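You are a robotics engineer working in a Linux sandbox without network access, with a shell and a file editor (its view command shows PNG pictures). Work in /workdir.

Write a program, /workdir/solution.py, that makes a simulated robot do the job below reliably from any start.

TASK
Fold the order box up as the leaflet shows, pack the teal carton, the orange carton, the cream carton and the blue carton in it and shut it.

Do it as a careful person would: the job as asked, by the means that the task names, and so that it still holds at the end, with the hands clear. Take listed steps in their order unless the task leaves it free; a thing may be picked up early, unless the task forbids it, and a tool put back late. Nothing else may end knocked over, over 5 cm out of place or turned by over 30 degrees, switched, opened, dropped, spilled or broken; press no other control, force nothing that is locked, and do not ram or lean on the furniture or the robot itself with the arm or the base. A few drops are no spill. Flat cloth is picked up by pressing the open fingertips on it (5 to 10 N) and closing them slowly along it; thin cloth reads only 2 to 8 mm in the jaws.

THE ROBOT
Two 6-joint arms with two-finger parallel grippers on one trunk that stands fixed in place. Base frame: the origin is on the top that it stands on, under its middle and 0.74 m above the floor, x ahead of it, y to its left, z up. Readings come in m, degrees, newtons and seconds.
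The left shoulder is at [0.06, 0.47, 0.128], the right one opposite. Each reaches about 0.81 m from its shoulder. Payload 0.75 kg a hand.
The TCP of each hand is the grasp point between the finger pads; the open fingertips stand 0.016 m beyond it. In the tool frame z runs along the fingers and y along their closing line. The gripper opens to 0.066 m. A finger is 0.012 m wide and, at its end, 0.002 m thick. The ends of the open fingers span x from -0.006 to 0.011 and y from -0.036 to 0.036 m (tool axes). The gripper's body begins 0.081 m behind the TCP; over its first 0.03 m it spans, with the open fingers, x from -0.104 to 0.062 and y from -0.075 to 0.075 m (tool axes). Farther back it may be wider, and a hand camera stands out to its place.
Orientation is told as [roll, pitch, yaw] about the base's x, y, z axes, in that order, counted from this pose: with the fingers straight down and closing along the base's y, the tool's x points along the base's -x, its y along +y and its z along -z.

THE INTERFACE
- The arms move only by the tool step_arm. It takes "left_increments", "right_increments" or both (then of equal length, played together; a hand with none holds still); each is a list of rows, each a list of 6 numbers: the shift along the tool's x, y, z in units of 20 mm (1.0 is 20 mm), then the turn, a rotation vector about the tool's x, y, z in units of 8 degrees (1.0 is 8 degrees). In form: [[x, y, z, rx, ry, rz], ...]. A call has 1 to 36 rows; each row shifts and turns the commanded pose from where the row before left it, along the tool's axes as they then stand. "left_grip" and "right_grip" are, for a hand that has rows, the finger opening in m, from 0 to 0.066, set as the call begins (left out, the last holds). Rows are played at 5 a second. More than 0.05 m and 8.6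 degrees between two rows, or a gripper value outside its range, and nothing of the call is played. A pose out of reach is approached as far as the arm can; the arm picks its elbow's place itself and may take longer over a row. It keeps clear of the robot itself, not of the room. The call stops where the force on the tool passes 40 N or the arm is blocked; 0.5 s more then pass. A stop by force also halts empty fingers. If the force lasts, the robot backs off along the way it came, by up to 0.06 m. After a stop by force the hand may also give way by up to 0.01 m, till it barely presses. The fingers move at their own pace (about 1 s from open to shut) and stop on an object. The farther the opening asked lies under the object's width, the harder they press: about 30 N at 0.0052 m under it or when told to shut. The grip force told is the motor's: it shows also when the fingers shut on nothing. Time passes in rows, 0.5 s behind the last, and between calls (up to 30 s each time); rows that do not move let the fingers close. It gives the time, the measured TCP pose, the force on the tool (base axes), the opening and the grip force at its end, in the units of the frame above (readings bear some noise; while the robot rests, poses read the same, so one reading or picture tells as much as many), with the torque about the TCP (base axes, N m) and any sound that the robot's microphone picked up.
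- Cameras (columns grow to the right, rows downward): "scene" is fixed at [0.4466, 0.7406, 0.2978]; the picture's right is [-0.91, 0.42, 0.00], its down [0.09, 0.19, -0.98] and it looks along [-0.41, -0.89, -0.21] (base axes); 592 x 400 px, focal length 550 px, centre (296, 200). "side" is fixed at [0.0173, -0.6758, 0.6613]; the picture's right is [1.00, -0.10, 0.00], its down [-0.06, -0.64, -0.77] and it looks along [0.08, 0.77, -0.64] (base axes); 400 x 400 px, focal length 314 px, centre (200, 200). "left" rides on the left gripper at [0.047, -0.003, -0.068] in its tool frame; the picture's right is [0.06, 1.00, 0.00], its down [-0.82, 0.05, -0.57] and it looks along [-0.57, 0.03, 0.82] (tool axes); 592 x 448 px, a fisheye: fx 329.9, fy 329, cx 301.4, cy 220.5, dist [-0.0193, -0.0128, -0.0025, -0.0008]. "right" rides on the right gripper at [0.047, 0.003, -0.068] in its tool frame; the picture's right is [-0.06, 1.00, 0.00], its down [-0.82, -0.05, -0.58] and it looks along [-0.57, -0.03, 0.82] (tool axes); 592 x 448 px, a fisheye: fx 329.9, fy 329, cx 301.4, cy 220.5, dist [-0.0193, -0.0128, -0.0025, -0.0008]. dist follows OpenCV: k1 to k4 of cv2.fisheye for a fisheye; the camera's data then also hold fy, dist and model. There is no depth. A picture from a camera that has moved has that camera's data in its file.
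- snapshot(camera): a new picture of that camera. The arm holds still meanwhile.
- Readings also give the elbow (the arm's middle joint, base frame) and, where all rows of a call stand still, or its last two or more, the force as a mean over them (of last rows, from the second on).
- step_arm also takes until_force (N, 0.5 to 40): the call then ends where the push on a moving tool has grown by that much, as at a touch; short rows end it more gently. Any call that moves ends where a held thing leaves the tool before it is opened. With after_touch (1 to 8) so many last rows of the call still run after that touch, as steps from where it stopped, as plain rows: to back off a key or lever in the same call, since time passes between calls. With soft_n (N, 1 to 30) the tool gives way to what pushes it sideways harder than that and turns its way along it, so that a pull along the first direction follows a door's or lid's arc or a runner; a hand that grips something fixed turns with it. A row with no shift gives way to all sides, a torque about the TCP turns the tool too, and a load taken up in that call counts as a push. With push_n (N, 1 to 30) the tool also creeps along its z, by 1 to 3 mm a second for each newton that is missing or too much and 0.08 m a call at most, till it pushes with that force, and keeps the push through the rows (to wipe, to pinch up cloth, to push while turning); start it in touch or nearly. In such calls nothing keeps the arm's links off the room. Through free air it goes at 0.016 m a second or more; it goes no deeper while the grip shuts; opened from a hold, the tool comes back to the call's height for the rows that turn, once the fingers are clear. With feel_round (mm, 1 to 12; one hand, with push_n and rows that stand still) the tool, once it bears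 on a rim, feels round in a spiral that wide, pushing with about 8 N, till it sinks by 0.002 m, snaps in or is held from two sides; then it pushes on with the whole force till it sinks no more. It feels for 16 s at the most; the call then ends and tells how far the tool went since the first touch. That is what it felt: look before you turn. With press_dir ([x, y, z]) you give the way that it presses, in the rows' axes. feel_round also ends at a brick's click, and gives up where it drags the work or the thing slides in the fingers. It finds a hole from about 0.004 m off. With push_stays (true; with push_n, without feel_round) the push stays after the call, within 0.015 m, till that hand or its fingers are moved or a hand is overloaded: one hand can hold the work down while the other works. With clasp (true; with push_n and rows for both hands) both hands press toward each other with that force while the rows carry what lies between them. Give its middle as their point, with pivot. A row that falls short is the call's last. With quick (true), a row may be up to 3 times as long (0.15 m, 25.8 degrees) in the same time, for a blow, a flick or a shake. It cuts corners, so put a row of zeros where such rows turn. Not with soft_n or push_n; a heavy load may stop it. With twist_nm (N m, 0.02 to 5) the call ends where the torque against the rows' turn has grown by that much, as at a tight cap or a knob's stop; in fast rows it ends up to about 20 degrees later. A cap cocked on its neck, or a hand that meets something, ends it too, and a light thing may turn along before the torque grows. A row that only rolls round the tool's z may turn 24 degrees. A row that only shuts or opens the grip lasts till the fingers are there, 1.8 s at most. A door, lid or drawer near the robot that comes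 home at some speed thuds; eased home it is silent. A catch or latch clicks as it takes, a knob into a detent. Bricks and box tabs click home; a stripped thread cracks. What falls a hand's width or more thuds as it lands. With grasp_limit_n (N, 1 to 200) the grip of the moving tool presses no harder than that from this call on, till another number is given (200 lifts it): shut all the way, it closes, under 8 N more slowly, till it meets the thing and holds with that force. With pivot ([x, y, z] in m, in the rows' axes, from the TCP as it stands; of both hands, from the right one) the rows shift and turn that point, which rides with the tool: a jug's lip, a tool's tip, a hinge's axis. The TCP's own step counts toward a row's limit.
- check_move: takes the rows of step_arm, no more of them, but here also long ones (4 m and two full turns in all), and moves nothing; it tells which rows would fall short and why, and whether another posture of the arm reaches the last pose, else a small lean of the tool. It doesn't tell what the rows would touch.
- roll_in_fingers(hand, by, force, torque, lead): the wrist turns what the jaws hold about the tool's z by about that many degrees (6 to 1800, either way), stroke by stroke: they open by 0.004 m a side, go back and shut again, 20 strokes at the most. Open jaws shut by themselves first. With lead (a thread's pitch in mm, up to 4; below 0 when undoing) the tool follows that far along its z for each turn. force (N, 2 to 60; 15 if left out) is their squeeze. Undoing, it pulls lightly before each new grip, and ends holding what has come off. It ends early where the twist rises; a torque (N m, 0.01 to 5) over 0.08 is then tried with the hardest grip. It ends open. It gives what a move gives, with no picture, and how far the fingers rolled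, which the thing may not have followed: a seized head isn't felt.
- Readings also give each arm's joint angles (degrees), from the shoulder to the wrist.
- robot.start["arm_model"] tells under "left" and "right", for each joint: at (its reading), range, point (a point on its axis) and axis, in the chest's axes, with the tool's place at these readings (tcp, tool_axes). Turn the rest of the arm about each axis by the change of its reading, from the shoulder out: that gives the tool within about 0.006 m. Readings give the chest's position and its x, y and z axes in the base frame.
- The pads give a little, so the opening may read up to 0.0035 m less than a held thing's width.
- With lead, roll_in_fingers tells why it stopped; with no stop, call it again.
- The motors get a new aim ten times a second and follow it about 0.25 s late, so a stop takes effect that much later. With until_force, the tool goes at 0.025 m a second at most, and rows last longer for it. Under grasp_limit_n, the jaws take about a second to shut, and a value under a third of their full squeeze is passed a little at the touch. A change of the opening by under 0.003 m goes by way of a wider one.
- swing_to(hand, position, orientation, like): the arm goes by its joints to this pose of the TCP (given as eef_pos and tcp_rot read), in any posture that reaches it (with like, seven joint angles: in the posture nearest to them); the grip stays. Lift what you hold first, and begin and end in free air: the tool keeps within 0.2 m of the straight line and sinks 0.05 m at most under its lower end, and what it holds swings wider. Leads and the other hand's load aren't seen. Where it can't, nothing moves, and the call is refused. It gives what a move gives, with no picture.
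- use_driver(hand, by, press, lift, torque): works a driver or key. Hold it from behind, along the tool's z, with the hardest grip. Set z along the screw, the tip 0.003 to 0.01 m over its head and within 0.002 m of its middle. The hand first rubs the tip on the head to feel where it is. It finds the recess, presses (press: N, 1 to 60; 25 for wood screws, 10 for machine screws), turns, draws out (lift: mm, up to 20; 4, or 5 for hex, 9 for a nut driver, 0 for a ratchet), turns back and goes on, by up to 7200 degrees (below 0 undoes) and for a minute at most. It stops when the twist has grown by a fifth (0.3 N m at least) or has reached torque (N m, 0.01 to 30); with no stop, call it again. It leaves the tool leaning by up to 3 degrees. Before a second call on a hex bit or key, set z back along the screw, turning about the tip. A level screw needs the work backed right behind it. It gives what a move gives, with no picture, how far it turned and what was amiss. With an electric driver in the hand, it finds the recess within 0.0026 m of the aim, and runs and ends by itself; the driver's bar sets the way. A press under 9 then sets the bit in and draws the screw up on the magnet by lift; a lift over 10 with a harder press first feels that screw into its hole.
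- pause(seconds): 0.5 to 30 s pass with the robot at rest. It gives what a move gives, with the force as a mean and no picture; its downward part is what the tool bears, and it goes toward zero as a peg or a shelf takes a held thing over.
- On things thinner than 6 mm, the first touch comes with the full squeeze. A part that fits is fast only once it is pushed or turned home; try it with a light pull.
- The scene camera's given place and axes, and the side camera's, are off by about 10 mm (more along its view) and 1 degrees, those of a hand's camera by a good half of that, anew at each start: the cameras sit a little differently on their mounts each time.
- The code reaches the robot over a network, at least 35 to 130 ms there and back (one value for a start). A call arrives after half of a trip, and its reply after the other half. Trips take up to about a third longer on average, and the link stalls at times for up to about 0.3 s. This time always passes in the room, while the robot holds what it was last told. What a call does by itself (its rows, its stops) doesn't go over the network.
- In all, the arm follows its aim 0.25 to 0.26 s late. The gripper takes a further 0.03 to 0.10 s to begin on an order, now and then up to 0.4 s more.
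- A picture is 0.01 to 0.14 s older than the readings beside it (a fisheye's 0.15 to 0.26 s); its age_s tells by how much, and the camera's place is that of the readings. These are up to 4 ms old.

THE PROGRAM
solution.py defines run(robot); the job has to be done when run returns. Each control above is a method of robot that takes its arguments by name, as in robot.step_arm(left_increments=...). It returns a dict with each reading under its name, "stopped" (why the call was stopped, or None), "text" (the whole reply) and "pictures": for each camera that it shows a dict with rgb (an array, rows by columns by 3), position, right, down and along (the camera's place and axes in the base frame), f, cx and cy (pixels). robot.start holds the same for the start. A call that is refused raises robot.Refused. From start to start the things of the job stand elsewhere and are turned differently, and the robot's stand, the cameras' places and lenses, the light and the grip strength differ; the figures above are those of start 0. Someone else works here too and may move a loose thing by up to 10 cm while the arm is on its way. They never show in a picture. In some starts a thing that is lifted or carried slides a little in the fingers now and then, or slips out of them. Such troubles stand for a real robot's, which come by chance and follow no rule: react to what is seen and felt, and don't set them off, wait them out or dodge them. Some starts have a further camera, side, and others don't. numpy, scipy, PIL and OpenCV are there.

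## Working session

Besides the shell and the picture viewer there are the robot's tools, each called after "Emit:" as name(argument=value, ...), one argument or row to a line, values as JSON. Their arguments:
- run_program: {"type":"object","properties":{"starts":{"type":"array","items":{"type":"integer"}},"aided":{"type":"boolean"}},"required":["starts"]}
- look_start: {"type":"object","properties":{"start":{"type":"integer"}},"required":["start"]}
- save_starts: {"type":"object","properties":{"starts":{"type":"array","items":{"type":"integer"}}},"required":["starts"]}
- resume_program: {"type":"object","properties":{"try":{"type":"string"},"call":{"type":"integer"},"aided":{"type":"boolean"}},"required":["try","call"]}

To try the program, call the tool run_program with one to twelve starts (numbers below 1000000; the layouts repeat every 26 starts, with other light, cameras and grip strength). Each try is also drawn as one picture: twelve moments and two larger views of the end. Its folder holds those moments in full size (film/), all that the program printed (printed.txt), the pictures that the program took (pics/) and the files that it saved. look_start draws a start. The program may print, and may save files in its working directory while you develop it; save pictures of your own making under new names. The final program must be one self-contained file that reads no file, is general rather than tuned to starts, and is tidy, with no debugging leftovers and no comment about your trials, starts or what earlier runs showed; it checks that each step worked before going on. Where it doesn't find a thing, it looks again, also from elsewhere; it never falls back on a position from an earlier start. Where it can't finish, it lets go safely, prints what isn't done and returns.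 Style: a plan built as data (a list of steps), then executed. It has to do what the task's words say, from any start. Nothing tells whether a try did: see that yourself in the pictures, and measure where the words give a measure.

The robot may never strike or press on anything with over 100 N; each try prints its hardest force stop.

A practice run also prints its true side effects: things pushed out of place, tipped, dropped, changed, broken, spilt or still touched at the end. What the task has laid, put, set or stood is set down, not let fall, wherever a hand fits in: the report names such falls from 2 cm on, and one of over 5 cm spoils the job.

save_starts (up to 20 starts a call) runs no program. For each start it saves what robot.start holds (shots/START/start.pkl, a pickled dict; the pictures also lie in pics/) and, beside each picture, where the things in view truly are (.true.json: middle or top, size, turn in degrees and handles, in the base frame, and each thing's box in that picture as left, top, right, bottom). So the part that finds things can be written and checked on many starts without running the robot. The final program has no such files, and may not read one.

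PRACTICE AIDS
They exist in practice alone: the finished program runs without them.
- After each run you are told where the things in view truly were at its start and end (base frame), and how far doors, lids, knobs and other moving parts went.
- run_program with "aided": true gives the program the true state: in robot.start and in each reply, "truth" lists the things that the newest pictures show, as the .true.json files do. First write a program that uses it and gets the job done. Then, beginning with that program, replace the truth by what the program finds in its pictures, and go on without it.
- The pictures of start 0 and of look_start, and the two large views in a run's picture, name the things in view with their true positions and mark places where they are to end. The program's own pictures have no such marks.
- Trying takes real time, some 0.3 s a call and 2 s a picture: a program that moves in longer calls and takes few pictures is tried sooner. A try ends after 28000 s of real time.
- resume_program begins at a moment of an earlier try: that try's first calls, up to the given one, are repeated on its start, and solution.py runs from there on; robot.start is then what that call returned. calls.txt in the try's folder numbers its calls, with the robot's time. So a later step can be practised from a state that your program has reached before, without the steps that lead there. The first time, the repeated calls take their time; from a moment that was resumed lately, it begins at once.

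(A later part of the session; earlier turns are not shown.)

```bash
cd /workdir; cat dev/p8_eyes.py dev/devlib.py dev/p4_vision.py
```

```text
# ---------------------------------------------------------------- the eyes

# Lookouts of the hands: x, y toward the arm's own side, z, heading from straight across, lean and spin.
OVERVIEWS = [(0.2, 0.25, 0.22, 0, 0, 0), (0.27, 0.24, 0.25, -30, 0, 0), (0.19, 0.27, 0.25, 35, 0, 0)]
SIGHTINGS = [(0.22, 0.15, 0.1, 0, 0, 0), (0.24, 0.16, 0.06, 0, 30, 0), (0.23, 0.15, 0.1, 0, 30, 55), (0.19, 0.15, 0.1, 0, 0, -50),
             (0.21, 0.15, 0.1, 0, 30, -70), (0.22, 0.16, 0.12, 0, -10, 40)]


class Eyes(Hands):
    """Finding things and keeping track of them."""

    def views(self, arms):
        """Pictures of hand cameras, taken once the arms have come to rest."""
        self.rig.pause(0.5)
        for arm in arms:
            if arm is not self.holder:
                arm.learn_trailing()
        return [View(self.rig.picture(arm.name), arm) for arm in arms]

    @staticmethod
    def lookout(arm, x, y, z, heading, lean=0, spin=0):
        side = np.sign(arm.shoulder[1])
        return Pose([x, y * side, z], hand_rot((heading - 90) * side, lean, spin * side))

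    def survey(self):
        """Finds the flat blank and what stands round it, and learns the arms' errors."""
        for arm in self.arms:
            self.rig.sync(arm)
        for overview in OVERVIEWS:
            self.rig.move({arm: [self.lookout(arm, *overview)] for arm in self.arms}, grip=dict.fromkeys(self.arms, OPEN), pace=0.03)
            views = self.views(self.arms)
            self.box = find_blank(views)
            if self.box and self.learn_errors(views):
                self.find_room(views)
                return
        raise Trouble("the flat order box is not to be seen")

    def learn_errors(self, views):
        """Looks at the blank from many sides; tells whether these sightings agree."""
        sightings, tips = [], {arm: [] for arm in self.arms}

        def add(views):
            for view in views:
                fit, tip = fit_flat(view, self.box), fingertips_in_camera(view)
                sightings.extend([(view, *fit)] if fit else [])
                tips[view.arm].extend([tip] if tip is not None else [])

        add(views)
        self.box, _ = calibrate(self.arms, sightings, tips, self.box)
        middle = np.clip((self.box @ [0, (0.21 - self.box.p[0]) / self.box.R[0, 1], 0])[1], -0.07, 0.07)
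        for sighting in SIGHTINGS:
            try:
                self.rig.move({arm: [self.lookout(arm, *sighting).shifted([0, middle, 0])] for arm in self.arms}, pace=0.03)
                add(self.views(self.arms))
            except Trouble as trouble:
                print('   skipped', trouble)
                for arm in self.arms:
                    self.rig.sync(arm)
        self.box, misses = calibrate(self.arms, sightings, tips, self.box)
        print('   misses', misses, np.array([s[0].share for s in sightings]))
        agreeing = [view.arm for (view, *_), miss in zip(sightings, misses) if miss < 5]
        return all(agreeing.count(arm) >= 5 and tips[arm] for arm in self.arms)

    def find_room(self, views):
        """Finds the tray, the table's edge beyond the blank's front and the leaflet beyond its lid."""
        way, flat = np.sign(self.box.R[0, 1]), list(panel_blocks(self.box, {}).values())
        tray = (self.find_tray(views), -TRAY * [0.5, 0.5, 0], TRAY * [0.5, 0.5, 2])
        self.rig.move({arm: [self.lookout(arm, 0.2, 0.23, 0.2, 0), self.lookout(arm, 0.18 + 0.1 * way, 0.23, 0.2, 70 * way)]
                       for arm in self.arms}, pace=0.03)
        ahead = self.views(self.arms)
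        edge = find_table_edge(views, self.box.p[0], -way, flat + [tray])
        foot = self.find_leaflet(ahead, way, flat)
        leaflet = (Pose([foot, 0, 0], rot_z(90 - 90 * way) @ rot_y(30)), np.array([0, -0.4, 0]), np.array([0.2, 0.4, 0.33]))
        self.room = Room([tray, leaflet], sorted((edge, way)))
        self.packer = "left" if tray[0].p[1] > 0 else "right"
        print('   room', tray[0].p * 1e3, tray[0].yaw, edge, foot)
import glob,pickle,time,sys,os
for _f in sorted(glob.glob('/workdir/dev/p[0-9]*_*.py')): exec(compile(open(_f).read(),_f,'exec'))
np.set_printoptions(precision=2,suppress=True,linewidth=200)
class Spy:
    """wraps robot: counts calls, keeps truth"""
    def __init__(s,robot,n=0):
        s.robot=robot;s.start=robot.start;s.Refused=robot.Refused;s.n=n;s.truth={};s.take(robot.start);s.last=robot.start
    def take(s,r):
        s.fresh=set()
        for t in r.get('truth') or []: n=t['name'].replace('order box ','');s.truth[n]=t;s.fresh.add(n)
    def __getattr__(s,name):
        def f(**k):
            r=getattr(s.robot,name)(**k);s.n+=1
            if name!='check_move': s.take(r)
            if name not in('snapshot','check_move'): s.last=r
            x=[l for l in r['text'].split('\n') if not l.startswith(('left_','right_','t:','chest','left joints','right joints','stops so far','taken'))]
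            if x and name!='check_move': print('  !!',s.n,x)
            return r
        return f
    def box(s):
        t=s.truth['order box'];return on_table(t['centre'][0],t['centre'][1],t['yaw'])
    def ang(s):
        t=s.truth.get('order box')
        if not t: return ''
        return f"box {t['centre']} {t['yaw']} t{t['tilt']} "+' '.join(''.join(w[0] for w in n.split())+f"={t['now']:.0f}"+('' if n in s.fresh else '?') for n,t in s.truth.items() if abs(t.get('now',0))>.7)
def report(rig,tag,box=None,arms=None):
    o=[]
    for a in arms or rig.arms.values():
        B=(box or Pose([0,0,0])).inv()
        o.append(f"{a.name[0]} at{np.round((B@a.tip.p)*1e3).astype(int)} e{np.round(B.R@(a.tip.p-a.goal.p)*1e3,1)} F{np.round(B.R@a.force).astype(int)} w{a.width*1e3:.1f} g{a.squeeze:.1f}")
    print(rig.robot.n,tag,' | '.join(o),rig.robot.ang())
def dump(rig,extra=None):
    pickle.dump(({n:a.__dict__ for n,a in rig.arms.items()},extra,rig.robot.truth),open(f'state{rig.robot.n}.pkl','wb'));print('STATE',rig.robot.n)
def load(robot,run,n):
    d,extra,truth=pickle.load(open(glob.glob(f'/workdir/runs/{run}*/state{n}.pkl')[0],'rb'))
    rig=Rig.__new__(Rig);rig.robot=Spy(robot,n);rig.robot.truth={**truth,**rig.robot.truth};rig.arms={};rig.clicks=0
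    for k,v in d.items(): a=Arm.__new__(Arm);a.__dict__.update(v);rig.arms[k]=a
    return rig,extra

def room_for(layout,tray=None,leaf=None):
    if layout=='B': t=Pose([.12,-.23,0],rot_z(-90));leaf=Pose([leaf or .46,0,0],rot_y(30));table=(-.07,1)
    else: t=Pose([.135,.195,0],rot_z(90));leaf=Pose([leaf or -.19,0,0],rot_z(180)@rot_y(30));table=(-1,.30)
    if tray: t=on_table(*tray['centre'][:2],tray['yaw'])
    return Room([(t,np.array([-.087,-.102,0]),np.array([.087,.102,.024])),(leaf,np.array([0,-.4,0]),np.array([.2,.4,.33]))],table)
class Dev(Job):
    pics=True;off=None;step=''
    def views(s,arms,**tag):
        R=s.rig.robot;pic=s.rig.picture;K=[]
        def picture(c): p=pic(c);K.append((p,R.n,dict(R.truth),R.fresh));return p
        s.rig.picture=picture
        try: V=Job.views(s,arms)
        finally: del s.rig.picture
        for a,(p,n,T,fresh) in zip(arms,K):
            pickle.dump(dict(pic=p,arm=dict(a.__dict__),other=dict(s.other(a).__dict__),box=s.box,angles=dict(s.angles),cartons=dict(s.cartons),truth=T,fresh=fresh,off=s.off,step=s.step,group=K[0][1],**tag),open(f'v{n}.pkl','wb'))
        LOG.append((R.n,'rest',{a.name:dict(q=a.q.copy(),qc=a.q_command.copy(),way=a.way.copy(),e=a.tip.p-a.goal.p) for a in arms if a is not s.holder}))
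        return V
    def look(s,arms,loose=(),**tag):
        R=s.rig.robot
        if s.pics: s.views(arms,loose=list(loose),**tag)
        s.box=s.off@R.box()
        for n,t in R.truth.items():
            k={'front wall':'front','wall top':'top','inner wall':'inner','back wall':'back','lid flap':'flap'}.get(n,n.replace('lid ',''))
            if k in PANELS and 'now' in t and n in R.fresh: s.angles[k]=t['now']
    def find_tray(s,views):
        T=s.rig.robot.truth;s.off=s.box@s.rig.robot.box().inv();print('   off',s.off.p*1e3,s.off.yaw)
        for n in CARTONS: s.find_carton(n)
        return s.off@on_table(*T['picking tray']['centre'][:2],T['picking tray']['yaw'])
    def find_leaflet(s,views,way,flat): return way*(((s.box@box_points({}))[:,0]*way).max()+.02)
    def do(s,step,chart):
        s.step=step.words
        try: Job.do(s,step,chart)
        finally: s.save()
    def find_carton(s,name,arm=None):
        if arm: s.look([arm],carton=name)
        t=s.rig.robot.truth[name+' carton'];s.cartons[name]=s.off@Pose(np.subtract(t['centre'],[0,0,CARTONS[name][2]/2]),rot_z(t['yaw']))
        if arm: print('   carton',name,t['centre'],t['yaw'],t['tilt'],'in box',s.box.inv()@s.cartons[name].p*1e3,round(wrap(s.cartons[name].yaw-s.box.yaw)))
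        return s.cartons[name]
    def choose(s,task):
        def d(x): p=x.poses[1];return f'{x.arm.name[0]} c{x.cost*1e3:.0f} {np.round(p.p*1e3).astype(int)} z{np.round(p.R[:,2],1)} x{np.round(p.R[:,0],1)} q5 {np.degrees(np.abs(x.q[:,4]).min()):.0f}'
        r=Job.choose(s,task)
        print(f'   use room {r[0].room*1e3:.0f}',' || '.join(d(x) for x in r if x))
        return r
    def go(s,plan,charts):
        for step,chart in zip(plan,charts): s.do(step,chart)
    def save(s): dump(s.rig,{k:v for k,v in s.__dict__.items() if k not in('rig','arms','room','holder')}|dict(roomspec=(s.room.blocks,s.room.table)))
    def say(s,tag): print('##',s.rig.robot.n,f"t={s.rig.robot.last['t']:.0f} cpu={time.process_time():.0f}",tag,s.rig.robot.ang(),flush=True)
def resume(robot,run,n,cls=None):
    rig,extra=load(robot,run,n);j=(cls or Dev).__new__(cls or Dev);j.rig=rig;j.arms=list(rig.arms.values())
    for a in j.arms: a.shoulder=a.chain(np.zeros(6))[2][1];a.load=np.zeros((0,3))
    j.holder=None;j.cartons={}
    if isinstance(extra,dict):
        j.__dict__.update(extra)
        if 'roomspec' in extra: j.room=Room(*extra['roomspec'])
    else: j.box=extra;j.off=extra@rig.robot.box().inv();j.angles=dict.fromkeys(PANELS,0.)
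    return j
def cached_charts(j,key,plan):
    import hashlib
    h=hashlib.md5(''.join(open(f).read() for f in sorted(glob.glob('/workdir/dev/p[56]_*.py'))).encode()+repr([(s.task.__name__,s.settings.get('top'),s.settings.get('place'),s.result) for s in plan]).encode()).hexdigest()[:8]
    f=f'/workdir/tmp/charts_{key}_{h}.pkl'
    if os.path.exists(f): return pickle.load(open(f,'rb'))
    c=make_charts(plan,dict.fromkeys(PANELS,0.),j.arms,j.room)
    try: pickle.dump(c,open(f,'wb'))
    except OSError: pass
    return c

LOG=[]
_take=Rig.take
def _logged(rig,reply):
    r=_take(rig,reply)
    if isinstance(rig.robot,Spy):
        LOG.append((rig.robot.n,{n:dict(q=a.q.copy(),qc=a.q_command.copy(),way=a.way.copy(),F=a.force,M=reply[n+'_moment'],w=a.width,g=a.squeeze,push=a.goal.push,e=a.tip.p-a.goal.p) for n,a in rig.arms.items()}))
        if len(LOG)%10==0: pickle.dump(LOG,open('log.pkl','wb'))
    return r
Rig.take=_logged

def dev_run(robot,cls=None,stop=None):
    j=(cls or Dev)(Spy(robot))
    try:
        j.survey();j.say('survey');j.save()
        for a in j.arms: print('  ',np.degrees(a.errors[:6]),a.errors[6:9]*1e3,np.degrees(a.errors[9:12]),a.errors[24:]*1e3)
        if stop==0: return
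        plan=make_plan(j.packer);charts=make_charts(plan,dict(j.angles),j.arms,j.room)
        itinerary(j,plan,charts)
        j.go(plan[:stop],charts)
    except Trouble as e: print('GAVE UP',e)
    finally: pickle.dump(LOG,open('log.pkl','wb'))
    j.clear_hands();j.rig.pause(5);j.look(j.arms);j.say('END')
def itinerary(j,plan,charts):
    box=j.box;o=[]
    for st,c in zip(plan,charts):
        cell=cell_of(box)
        if c.there[cell]>c.total[cell]:
            r=c.route(box);box=r[-1];o.append(f'\n   ->({box.p[0]*100:.0f},{box.p[1]*100:.0f},{box.yaw:.0f})n{len(r)} toll{max(c.toll[cell_of(b)] for b in r):.0f}/{c.toll[cell]:.0f}')
        o.append(''.join(w[0] for w in st.words.replace('the ','').split())+f':{c.task.room_at(j.arms,box,j.room)*1e3:.0f}')
    print(f'total {charts[0].total[cell_of(j.box)]:.0f}',*o)
def go_on(robot,run,n,first,last=None,cls=None):
    j=resume(robot,run,n,cls);plan=make_plan(j.packer);charts=cached_charts(j,run,plan)
    itinerary(j,plan[first:],charts[first:])
    try: j.go(plan[first:last],charts[first:last])
    except Trouble as e: print('GAVE UP',e)
    finally: pickle.dump(LOG,open('log.pkl','wb'))
    return j

# ---------------------------------------------------------------- seeing

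class View:
    """A picture of a hand camera, with the readings of its arm."""

    def __init__(self, picture, arm):
        self.arm, self.q, self.way, self.width = arm, arm.q.copy(), arm.way.copy(), arm.width
        self.torque = arm.weight_torque(self.q)
        self.rgb = np.asarray(picture["rgb"]).astype(np.float32)
        self.focal, self.centre = np.array([picture["f"], picture["fy"]]), np.array([picture["cx"], picture["cy"]])
        self.dist = np.asarray(picture["dist"], float)
        self.grey = gaussian_filter(self.rgb.mean(axis=2), 0.6)
        self.white = float(np.percentile(self.rgb.min(axis=2), 92))
        dark = gaussian_filter(self.rgb.max(axis=2), 1.0) < max(45.0, 0.36 * self.white)
        dark = cv2.morphologyEx(dark.astype(np.uint8), cv2.MORPH_OPEN, np.ones((15, 15), np.uint8))
        self.blocked = cv2.dilate(dark, np.ones((11, 11), np.uint8))  # by the fingers or the lens's rim

    def camera(self, errors=None):
        arm = self.arm
        errors = arm.errors if errors is None else errors
        return arm.chain(self.q + arm.deviation(self.torque, self.way, errors))[0].shifted(errors[24:]) @ arm.mount(errors)

    def pixels(self, points):
        """Pixels of points in the camera's frame."""
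        off = np.hypot(points[..., 0], points[..., 1]) + 1e-12
        angle = np.arctan2(off, points[..., 2])
        square, k = np.minimum(angle, 1.2) ** 2, self.dist
        radius = angle * (1 + square * (k[0] + square * (k[1] + square * (k[2] + square * k[3]))))
        return self.centre + self.focal * points[..., :2] * (radius / off)[..., None]

    def rays(self, pixels):
        lens = np.array([[self.focal[0], 0, self.centre[0]], [0, self.focal[1], self.centre[1]], [0, 0, 1]])
        flat = cv2.fisheye.undistortPoints(np.asarray(pixels, float).reshape(-1, 1, 2), lens, self.dist).reshape(-1, 2)
        return np.c_[flat, np.ones(len(flat))]

    @staticmethod
    def sample(image, pixels, outside=np.nan, order=1):
        return map_coordinates(image, [pixels[..., 1], pixels[..., 0]], order=order, cval=outside)

    def from_above(self, grid):
        """Colours seen at the places of a grid in the base frame, and where there is a free view."""
        pixels = self.pixels(self.camera().inv() @ grid).astype(np.float32)
        colours = cv2.remap(self.rgb, pixels[..., 0], pixels[..., 1], cv2.INTER_LINEAR)
        return colours, self.sample(self.blocked, pixels, outside=1, order=0) == 0


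def finger_corners(view, side):
    """The two corners of one open fingertip (side -1: at the picture's left), in pixels."""
    light = gaussian_filter(view.rgb.max(axis=2), 0.7)
    roll = rot_z(3.4 if view.arm.name == "left" else -3.4)[:2, :2]
    shape = np.array([[60 * side, 26], [0, 0], [-4 * side, 29], [20 * side, 88]]) @ roll.T

    def along_edges(shape):
        rows = []
        for i in range(3):
            length = np.linalg.norm(shape[i + 1] - shape[i])
            way = (shape[i + 1] - shape[i]) / length
            rows += [(*(shape[i] + way * t), -side * way[1], side * way[0], i) for t in np.arange(5, length - 4, 2.0)]
        rows = np.array(rows)
        return rows[:, :2], rows[:, 2:4], rows[:, 4]

    points, normals, _ = along_edges(shape)
    shifts = np.stack(np.meshgrid(np.arange(-60, 61, 2) + 301 + side * 118, np.arange(96, 230, 2)), -1).reshape(-1, 1, 2)
    outer, inner = (np.log(view.sample(light, shifts + points + k * normals, 0) + 15) for k in (3, -3))
    score = np.minimum(outer - inner, 0.6).mean(axis=1)
    if score.max() < 0.45:
        return None
    shape = shape + shifts[score.argmax(), 0]
    reach = np.arange(-6, 6.1, 0.25)
    for _ in range(2):
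        points, normals, edge = along_edges(shape)
        profile = view.sample(light, points[:, None] + normals[:, None] * reach[:, None], 0)
        found = points + normals * reach[2:-2][(profile[:, 4:] - profile[:, :-4]).argmax(axis=1)][:, None]
        lines = [cv2.fitLine(found[edge == i].astype(np.float32), cv2.DIST_HUBER, 0.3, 0.01, 0.01).ravel() for i in range(3)]
        for i, (a, b) in enumerate(zip(lines, lines[1:]), 1):
            shape[i] = a[2:] + a[:2] * np.linalg.lstsq(np.array([a[:2], -b[:2]]).T, b[2:] - a[2:], rcond=None)[0][0]
        for i, line in ((0, lines[0]), (3, lines[2])):
            shape[i] = line[2:] + line[:2] * ((shape[i] - line[2:]) @ line[:2])
    return shape[1:3]


def fingertips_in_camera(view):
    """The middle of the open fingertips in the camera's frame, or None."""
    corners = [finger_corners(view, side) for side in (-1, 1)]
    if corners[0] is None or corners[1] is None:
        return None
    across, middles = view.arm.nominal_mount.R[1] * view.width, []
    for a, b in zip(view.rays(corners[0]), view.rays(corners[1])):
        depth = np.linalg.lstsq(np.array([-a, b]).T, across, rcond=None)[0]
        middles.append((a * depth[0] + b * depth[1]) / 2)
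    return np.mean(middles, axis=0) if abs(np.linalg.norm(middles[0] - middles[1]) - 0.0104) < 0.001 else None


def find_blank(views):
    """Rough pose of the flat blank: where its outline best covers what is white on the table."""
    cell = 0.004
    xs, ys = np.arange(-0.45, 0.75, cell), np.arange(-0.6, 0.6, cell)
    grid = np.stack([*np.meshgrid(xs, ys), np.full((len(ys), len(xs)), CARD)], -1)
    votes = np.zeros(grid.shape[:2], np.float32)
    for view in views:
        colours, free = view.from_above(grid)
        least = colours.min(axis=2)
        near = np.linalg.norm(grid - view.camera().p, axis=2) < 0.7
        white = np.percentile(least[free & near], 93)
        votes += (free & near) * np.where((least > 0.68 * white) & (least > 0.75 * colours.max(axis=2)), 1, -1)
    votes, best, half = np.clip(votes, -1, 1).astype(np.float32), (-np.inf, None), 82
    for yaw in np.arange(-180, 180, 3.0):
        mask = np.zeros((2 * half + 1,) * 2, np.uint8)
        for *_, outline in PANELS.values():
            cv2.fillPoly(mask, [np.round((outline @ rot_z(yaw)[:2, :2].T / cell + half) * 8).astype(np.int32)], 1, shift=3)
        template = 2.0 * mask - cv2.dilate(mask, np.ones((13, 13), np.uint8))
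        score = cv2.matchTemplate(votes, template.astype(np.float32), cv2.TM_CCORR) / np.abs(template).sum()
        row, column = np.unravel_index(score.argmax(), score.shape)
        if score.max() > best[0]:
            best = (score.max(), on_table(xs[column + half], ys[row + half], yaw))
    return best[1] if best[0] > 0.4 else None


def fit_flat(view, box, searches=(24, 14, 8, 4, 3)):
    """Pose of the camera in the frame of the flat blank and its information matrix; None if the edges do not fit."""
    points = np.c_[EDGE_PLACE, np.full(len(EDGE_PLACE), CARD)]
    outward = np.c_[EDGE_NORMAL, np.zeros(len(points))]
    along = np.cross(UP, outward)
    camera = box.inv() @ view.camera()
    for search in searches:
        seen = camera.inv()
        pixels = view.pixels(seen @ points)
        normal = (view.pixels(seen @ (points + along * 1e-4)) - pixels)[:, ::-1] * [1, -1]
        normal *= np.sign(((view.pixels(seen @ (points + outward * 1e-4)) - pixels) * normal).sum(axis=1))[:, None]
        normal /= np.linalg.norm(normal, axis=1)[:, None] + 1e-12
        reach = np.arange(-search - 1, search + 1.1, 0.25)
        profile = view.sample(view.grey, pixels[:, None] + normal[:, None] * reach[:, None])
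        drop = np.nan_to_num(profile[:, :-8] - profile[:, 8:])
        best = drop.argmax(axis=1)
        found = pixels + normal * reach[4:-4][best][:, None]
        free = view.sample(view.blocked, pixels, outside=1, order=0) == 0
        use = free & (view.sample(view.blocked, found, outside=1, order=0) == 0) & (drop.max(axis=1) > 0.08 * view.white)
        use &= (best > 0) & (best < drop.shape[1] - 1)
        if use.sum() < 60:
            return None

        def nudged(x):
            return Pose(camera.p + x[:3], exp_rot(x[3:]) @ camera.R)

        def misses(x):
            return np.r_[((view.pixels(nudged(x).inv() @ points[use]) - found[use]) * normal[use]).sum(axis=1),
                         x * search * [20, 20, 20, 5, 5, 5]]

        fit = least_squares(misses, np.zeros(6), loss="cauchy", f_scale=search * 0.15, x_scale=0.01, max_nfev=15)
        camera = nudged(fit.x)
    view.share = (np.abs(fit.fun[:-6]) < 0.8).sum() / free.sum()
    return (camera, fit.jac.T @ fit.jac) if view.share > 0.55 else None


def calibrate(arms, sightings, tips, box):
    """Fits the arms' errors and the pose of the blank to sightings: (view, camera, information). Also gives their misses."""
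    count = len(ERROR_SPREAD)
    floor = np.diag(np.r_[[0.0005] * 3, np.radians([0.12] * 3)] ** 2)
    weights = [np.linalg.cholesky(np.linalg.inv(0.5 * np.linalg.inv(info) + floor)).T for *_, info in sightings]

    def unpack(x):
        errors = dict(zip(arms, x[:-3].reshape(-1, count) * ERROR_SPREAD))
        return errors, on_table(*(np.r_[box.p[:2], box.yaw] + x[-3:] * [0.01, 0.01, 2]))

    def misses(x):
        errors, blank = unpack(x)
        rows = []
        for (view, camera, _), weight in zip(sightings, weights):
            model = blank.inv() @ view.camera(errors[view.arm])
            rows.append(weight @ np.r_[model.p - camera.p, log_rot(model.R @ camera.R.T)])
        rows += [(arm.mount(errors[arm]) @ np.median(tips[arm], axis=0) - TIP - [0, 0, 0.0003]) / 0.0004 for arm in arms if tips[arm]]
        return np.concatenate(rows + [x[:-3]])

    first = np.concatenate([arm.errors / ERROR_SPREAD for arm in arms] + [np.zeros(3)])
    fit = least_squares(misses, first, loss="soft_l1", f_scale=2.0, max_nfev=8)
    errors, blank = unpack(fit.x)
    for arm in arms:
        arm.errors = errors[arm]
        arm.goal = arm.true_tool(arm.q_goal, arm.way) @ Pose(TIP)
    return blank, np.abs(fit.fun[:6 * len(sightings)]).reshape(-1, 6).max(axis=1)


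def tints(views, xs, blocks):
    """How blue the table looks in each view along lines of x; nan where it is hidden or where one of the blocks lies."""
    grid = np.stack(np.broadcast_arrays(xs[:, None], np.arange(-0.33, 0.33, 0.004), 0.0), axis=-1)
    bare = np.min([gaps_to_block(grid, *block) for block in blocks], axis=0) > 0.012
    seen = [view.from_above(grid) for view in views]
    return np.ma.masked_invalid([np.where(free & bare, np.log((colours[..., 2] + 8) / (colours[..., 0] + 8)), np.nan)
                                 for colours, free in seen])


def find_table_edge(views, x, way, blocks):
    """The first line from x on at which the colour changes all along."""
    xs = x + way * np.arange(0.07, 0.4, 0.004)
    tint = np.ma.hstack(tints(views, xs, blocks))
    steps = np.abs(np.ma.median(tint[4:] - tint[:-4], axis=1)).filled(0) > 0.16
    return xs[steps.argmax() + 3]
```

```bash
cd /workdir; cat dev/pq.sh; dev/pq.sh 055_start13 | cut -c1-230 | head -120
```

```text
#!/bin/bash
sed -e 's/ lbe=[0-9?]*//; s/ rbe=[0-9?]*//; s/box \[[^]]*\] [-0-9.]* t0//; s/l at\[[^]]*\] e\[[^]]*\] F\[[^]]*\] w0.0 g[0-9.]* |//; s/| r at\[[^]]*\] e\[[^]]*\] F\[[^]]*\] w0.0 g[0-9.]* //' /workdir/runs/$1/printed.txt | grep -v 'STATE' | cut -c1-200
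total 107 
   ->(20,-18,40)n6 toll0/0 bfwu:20 
   ->(20,-18,80)n4 toll0/0 riwiis:20 
   ->(4,-18,-70)n15 toll0/0 cbw:20 ffu:20 flwu:20 frwu:20 rl:7 
   ->(16,-10,-160)n9 toll0/0 ptc:19 poc:19 pcc:19 pbc:19 sl:20
   shift [ 201. -149.] 95 -> [ 200. -180.] 40 6
   use room 20 r c0 [104   0  27] z[-0.3  0.  -1. ] x[0. 1. 0.] q5 81
   use room 20 r c5 [   0 -143    4] z[ 0.   0.1 -1. ] x[-1. -0. -0.] q5 49 || l c6 [ 0 35  3] z[-0.  -0.7 -0.7] x[-1.  0. -0.] q5 35
prise z0=1.0 g5.7 N14 at[-5.2  -0.32  0.94] z[ 0.14 -0.   -0.99] -> g6.9 w33 at[-84.49  -0.04  37.96]  rfe=86 iw=20 wt=28 rs=75 lfe=86 ls=89
198 land 0.9 r at[   1 -157   20] e[ 0.5 -1.   2.9] F[-1 -2 12] w55.0 g0.1  rfe=86 iw=5 wt=10 rs=75 lfe=86 ls=89
199 top  r at[  -1 -112   31] e[-0.7 -0.1 -0.1] F[ 1 -4  4] w55.8 g0.4  rfe=86 iw=11 wt=19 fw=9 rs=75 lfe=86 ls=89
200 fork  r at[  -2 -126   16] e[2.3 5.8 0.8] F[-4  8  1] w1.9 g33.1  rfe=86 iw=16 wt=22 fw=10 rs=75 lfe=86 ls=89
201 half  r at[  -3 -126    9] e[ 0.7  0.1 -3.4] F[13 -1  1] w1.9 g32.9  rfe=86 iw=58 wt=28 fw=2 rs=75 lfe=86 ls=89
202 bent  r at[  -3 -126    8] e[ 0.9 -2.9 -4.4] F[ 0 -7  3] w1.9 g33.6  rfe=86 iw=83 wt=28 rs=75 lfe=86 ls=89
204 lifted  r at[ -3 -90  56] e[ 0.8  3.8 -2.5] F[  1  -3 -13] w1.8 g32.8  rfe=86 iw=32 wt=10 fw=68 rs=75 lfe=88 ls=89
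## 210 t=423 cpu=84 bend the front wall up  rfe=86 iw=42 wt=10 fw=32 rs=75 lfe=88 ls=89
   shift [ 198. -180.] 39 -> [ 200. -180.] 80 4
   use room 20 r c0 [104   0  27] z[-0.3  0.  -1. ] x[-0. -1. -0.] q5 80
   use room 16 r c2 [ -30 -109   46] z[ 0.   0.7 -0.7] x[ 1. -0. -0.] q5 51 || l c5 [35 40  3] z[-0.5  0.  -0.9] x[ 0.  1. -0.] q5 40 || l c5 [ 60 -66  54] z[-0.6  0.  -0.8] x[-0. -1. -0.] q5 42
231 under r at[-31 -86  40] e[-0.6 -1.2 -1.4] F[ 7 -9 -3] w65.8 g0.2  rfe=86 iw=42 wt=10 fw=32 rs=75 lfe=88 ls=89
232 up r at[-31 -55  68] e[-1.2 -4.8 -2.7] F[  8 -11  -5] w66.0 g0.8  rfe=87 iw=42 wt=10 fw=82 rs=75 lfe=89 ls=89
233 roll (0.044, 41, 0.058) r at[-31 -58  63] e[-1.2 -4.6  0.1] F[  5 -10  -1] w58.2 g0.9  rfe=87 iw=42 wt=10 fw=80 rs=75 lfe=89 ls=89
234 roll (0.041, 35, 0.051) r at[-31 -63  57] e[-1.3 -8.9  1.8] F[  6 -11   1] w52.7 g11.8  rfe=87 iw=61 wt=8 fw=72 rs=75 lfe=89 ls=89
235 roll (0.035, 24, 0.048) r at[-31 -64  51] e[ -1.2 -11.3   6. ] F[  4 -11   7] w49.9 g12.5  rfe=87 iw=75 wt=11 fw=68 rs=75 lfe=89 ls=89
236 roll (0.029, 13, 0.041) r at[-31 -67  45] e[ -1.1 -12.   11.1] F[-1 -9 15] w48.1 g26.4  rfe=90 iw=90 wt=10 fw=65 rs=75 lfe=89 ls=89
237 roll (0.025, 6, 0.032) r at[-31 -75  37] e[ -0.8 -15.5  10.4] F[-4 -6 10] w44.5 g32.7  rfe=82 iw=90 wt=14 fw=58 rs=77 lfe=89 ls=89
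  !! 238 ['stopped in row 2 (right hand): the held thing left the tool; the commanded pose is now the measured one']
239 roll (0.02, 2, 0.022) r at[-30 -69  27] e[ 0.2 -5.3  6.6] F[ 1 -5  0] w22.3 g0.6  rfe=84 iw=43 wt=11 fw=71 rs=78 lfe=89 ls=89
240 roll (0.016, 0, 0.013) r at[-27 -73  23] e[ 3.3 -4.6  6.7] F[-1 -4  4] w16.6 g1.4  rfe=85 iw=38 wt=10 fw=70 rs=78 lfe=89 ls=89
241 home  r at[-26 -68  23] e[ 3.8 -0.2  6.9] F[ 1 -2 11] w2.8 g32.8  rfe=88 iw=16 wt=3 fw=84 rs=78 lfe=89 ls=89
roll the inner wall into its slots: the inner wall does not come up to the ears
## 249 t=477 cpu=86 roll the inner wall into its slots  rfe=87 iw=40 wt=12 fw=43 rs=78 lfe=89 ls=89
   use room 16 r c2 [ -30 -109   46] z[ 0.   0.7 -0.7] x[ 1. -0. -0.] q5 51 || l c5 [35 40  3] z[-0.5  0.  -0.9] x[ 0.  1. -0.] q5 40 || l c4 [ 78 -66  54] z[-0.5  0.  -0.9] x[-0. -1. -0.] q5 56
258 under r at[-30 -81  48] e[-0.4 -0.3  0.1] F[ 7 -8 -2] w66.0 g0.0  rfe=87 iw=40 wt=12 fw=43 rs=78 lfe=89 ls=89
259 up r at[-31 -54  69] e[-1.4 -4.2 -1.9] F[  6 -11  -4] w66.0 g0.1  rfe=88 iw=40 wt=12 fw=83 rs=78 lfe=89 ls=89
260 roll (0.044, 41, 0.058) r at[-31 -57  63] e[-1.  -3.8  0.4] F[  6 -10  -1] w58.2 g0.8  rfe=87 iw=40 wt=12 fw=81 rs=78 lfe=89 ls=89
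261 roll (0.041, 35, 0.051) r at[-31 -63  58] e[-1.  -8.6  2.8] F[  4 -11   3] w53.0 g12.7  rfe=87 iw=62 wt=8 fw=73 rs=78 lfe=89 ls=89
262 roll (0.035, 24, 0.048) r at[-31 -66  51] e[ -1.  -12.5   6.5] F[  1 -11   8] w50.2 g13.0  rfe=87 iw=79 wt=10 fw=67 rs=78 lfe=89 ls=89
263 roll (0.029, 13, 0.041) r at[-31 -69  45] e[ -1.2 -13.9  11.1] F[-2 -8 18] w48.5 g28.4  rfe=89 iw=93 wt=12 fw=63 rs=78 lfe=89 ls=89
264 roll (0.025, 6, 0.032) r at[-31 -73  37] e[ -1.3 -13.7  10.1] F[-3 -7 12] w47.4 g31.2  rfe=90 iw=104 wt=15 fw=58 rs=89 lfe=89 ls=89
265 roll (0.02, 2, 0.022) r at[-31 -75  35] e[ -1.2 -10.9  14.3] F[-6 -5 27] w47.0 g29.8  rfe=88 iw=106 wt=16 fw=57 rs=90 lfe=88 ls=90
266 roll (0.016, 0, 0.013) r at[-30 -80  26] e[  0.5 -11.4   9.6] F[-4 -7 24] w44.6 g31.9  rfe=88 iw=102 wt=21 fw=51 rs=90 lfe=88 ls=90
267 home  r at[-29 -80  26] e[  0.6 -12.1   9.5] F[-3 -6 23] w44.5 g31.7  rfe=88 iw=102 wt=21 fw=51 rs=90 lfe=88 ls=90
268 wiggle -12  r at[-29 -80  26] e[  0.6 -12.1   9.5] F[-1 -6 21] w44.5 g32.1  rfe=88 iw=101 wt=22 fw=50 rs=90 lfe=88 ls=90
269 wiggle 8  r at[-29 -82  24] e[  0.9 -14.2   8.5] F[-7 -4  7] w44.0 g30.1  rfe=87 iw=101 wt=22 fw=48 rs=90 lfe=87 ls=90
270 wiggle -16  r at[-29 -83  24] e[  0.7 -14.4   7.8] F[-4 -7 15] w44.0 g30.3  rfe=87 iw=102 wt=22 fw=48 rs=90 lfe=88 ls=90
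roll the inner wall into its slots: the inner wall does not come up to the ears
## 278 t=512 cpu=86 roll the inner wall into its slots  rfe=87 iw=58 wt=12 fw=44 rs=90 lfe=88 ls=90
   shift [ 193. -177.] 78 -> [ 200. -140.] 80 2
   use room 20 r c0 [-96   0  28] z[-0.  0. -1.] x[0. 1. 0.] q5 51
   use room 17 r c2 [ -30 -109   46] z[ 0.   0.7 -0.7] x[ 1. -0. -0.] q5 53 || l c3 [35 40  3] z[-0.3  0.  -1. ] x[-1.  -0.   0.3] q5 56 || l c4 [ 60 -66  54] z[-0.5  0.  -0.9] x[ 0.  1. -0.] q5 54
297 under r at[-31 -82  49] e[-0.6 -1.4  0.3] F[ 6 -7 -1] w65.8 g0.1  rfe=87 iw=58 wt=12 fw=44 rs=90 lfe=88 ls=91
298 up r at[-32 -55  68] e[-1.7 -4.7 -2.5] F[  8 -10  -4] w66.0 g1.1  rfe=89 iw=58 wt=12 fw=82 rs=90 lfe=89 ls=91
299 roll (0.044, 41, 0.058) r at[-31 -58  63] e[-1.2 -5.  -0.3] F[  6 -10  -1] w58.1 g0.7  rfe=89 iw=58 wt=12 fw=80 rs=90 lfe=89 ls=91
300 roll (0.041, 35, 0.051) r at[-31 -57  56] e[-0.7 -3.1  0.7] F[ 6 -9 -1] w51.4 g0.7  rfe=89 iw=67 wt=14 fw=82 rs=90 lfe=89 ls=91
301 roll (0.035, 24, 0.048) r at[-31 -56  45] e[-0.8 -2.9  0.6] F[ 7 -7 -1] w48.2 g0.0  rfe=89 iw=84 wt=18 fw=81 rs=90 lfe=89 ls=91
302 roll (0.029, 13, 0.041) r at[-30 -56  35] e[ 0.4 -0.6  1.7] F[ 7 -5 -1] w41.4 g0.4  rfe=89 iw=99 wt=22 fw=85 rs=90 lfe=89 ls=91
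303 roll (0.025, 6, 0.032) r at[-29 -60  31] e[ 0.9 -0.4  3.9] F[ 5 -4  3] w31.0 g2.3  rfe=89 iw=114 wt=23 fw=85 rs=90 lfe=89 ls=91
  !! 304 ['stopped in row 2 (right hand): the held thing left the tool; the commanded pose is now the measured one']
305 roll (0.02, 2, 0.022) r at[-28 -61  25] e[2.1 2.6 4.4] F[ 7 -2 -1] w22.3 g2.7  rfe=90 iw=128 wt=24 fw=89 rs=90 lfe=90 ls=91
306 roll (0.016, 0, 0.013) r at[-27 -64  23] e[2.8 4.2 7.4] F[ 1  1 12] w15.1 g12.1  rfe=90 iw=132 wt=32 fw=91 rs=90 lfe=90 ls=91
307 home  r at[-27 -66  23] e[3.1 1.8 6.7] F[1 0 8] w10.1 g32.9  rfe=90 iw=128 wt=46 fw=91 rs=90 lfe=90 ls=91
311 landed  r at[-28 -69  22] e[ 2.1 -0.5  5.8] F[-2 -1  3] w8.3 g14.3 box [0.208, -0.145, 0.002] 79.0 t1 rfe=90 iw=121 wt=59 fw=91 rs=91 lfe=90 ls=91
312 press  r at[-28 -68  21] e[ 2.2 -0.2  7. ] F[-1  1 13] w8.5 g15.1  rfe=90 iw=116 wt=64 fw=90 rs=91 lfe=90 ls=91
  !! 313 ['heard: click, click']
313 limit 10  r at[-28 -68  19] e[ 2.1 -0.   5.1] F[-3  2  9] w8.8 g10.9  rfe=90 iw=99 wt=81 fw=90 rs=91 lfe=90 ls=91
314 limit 6  r at[-28 -68  19] e[2.1 0.  4.6] F[ 4 -1  9] w9.0 g6.9  rfe=90 iw=95 wt=85 fw=90 rs=91 lfe=90 ls=91
315 open  r at[-28 -69  21] e[ 2.3 -0.7  5.2] F[-1  0 -7] w54.5 g0.1  rfe=90 iw=94 wt=87 fw=90 rs=91 lfe=90 ls=91
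## 319 t=566 cpu=87 roll the inner wall into its slots  rfe=90 iw=94 wt=85 fw=89 rs=91 lfe=90 ls=91
   shift [ 201. -142.] 79 -> [  40. -180.] -70 15
   use room 16 r c0 [  0 -68  25] z[ 0.  0. -1.] x[-1.  0. -0.] q5 50
   shift [  59. -201.] -20 -> [  40. -180.] -70 5
   use room 20 r c2 [-40 -68  25] z[ 0.3  0.  -1. ] x[ 1.  -0.   0.3] q5 60
   use room 20 r c0 [ 40 -68  25] z[ 0.  0. -1.] x[ 1. -0.  0.] q5 50 || l c6 [ 0 88  3] z[ 0.3 -0.6 -0.7] x[-0.9 -0.5 -0. ] q5 50
355 tip  r at[ 40 -55  69] e[-0.2 -1.6  0.3] F[10 -5 -2] w8.4 g32.6 box [0.049, -0.178, 0.024] -70.0 t18 rfe=90 iw=99 wt=81 fw=90 rs=91 lfe=90 bw=18 ls=91?
356 tip  r at[ 40 -33  99] e[-0.2 -1.7  0.2] F[ 6 -7 -2] w8.4 g32.8 box [0.057, -0.175, 0.041] -70.0 t33 rfe=90 iw=99 wt=81 fw=90 rs=90 lfe=90 bw=33 ls=91?
358 back  r at[ 40 -62  55] e[-0.  -1.4  0.7] F[-10   2  -1] w8.4 g33.1 box [0.047, -0.179, 0.016] -70.0 t12 rfe=90 iw=100 wt=81 fw=90 rs=90 lfe=90 bw=12 ls=91?
## 363 t=627 cpu=89 crease the back wall  rfe=90 iw=100 wt=79 fw=90 rs=90 lfe=90 bw=12 ls=91?
```

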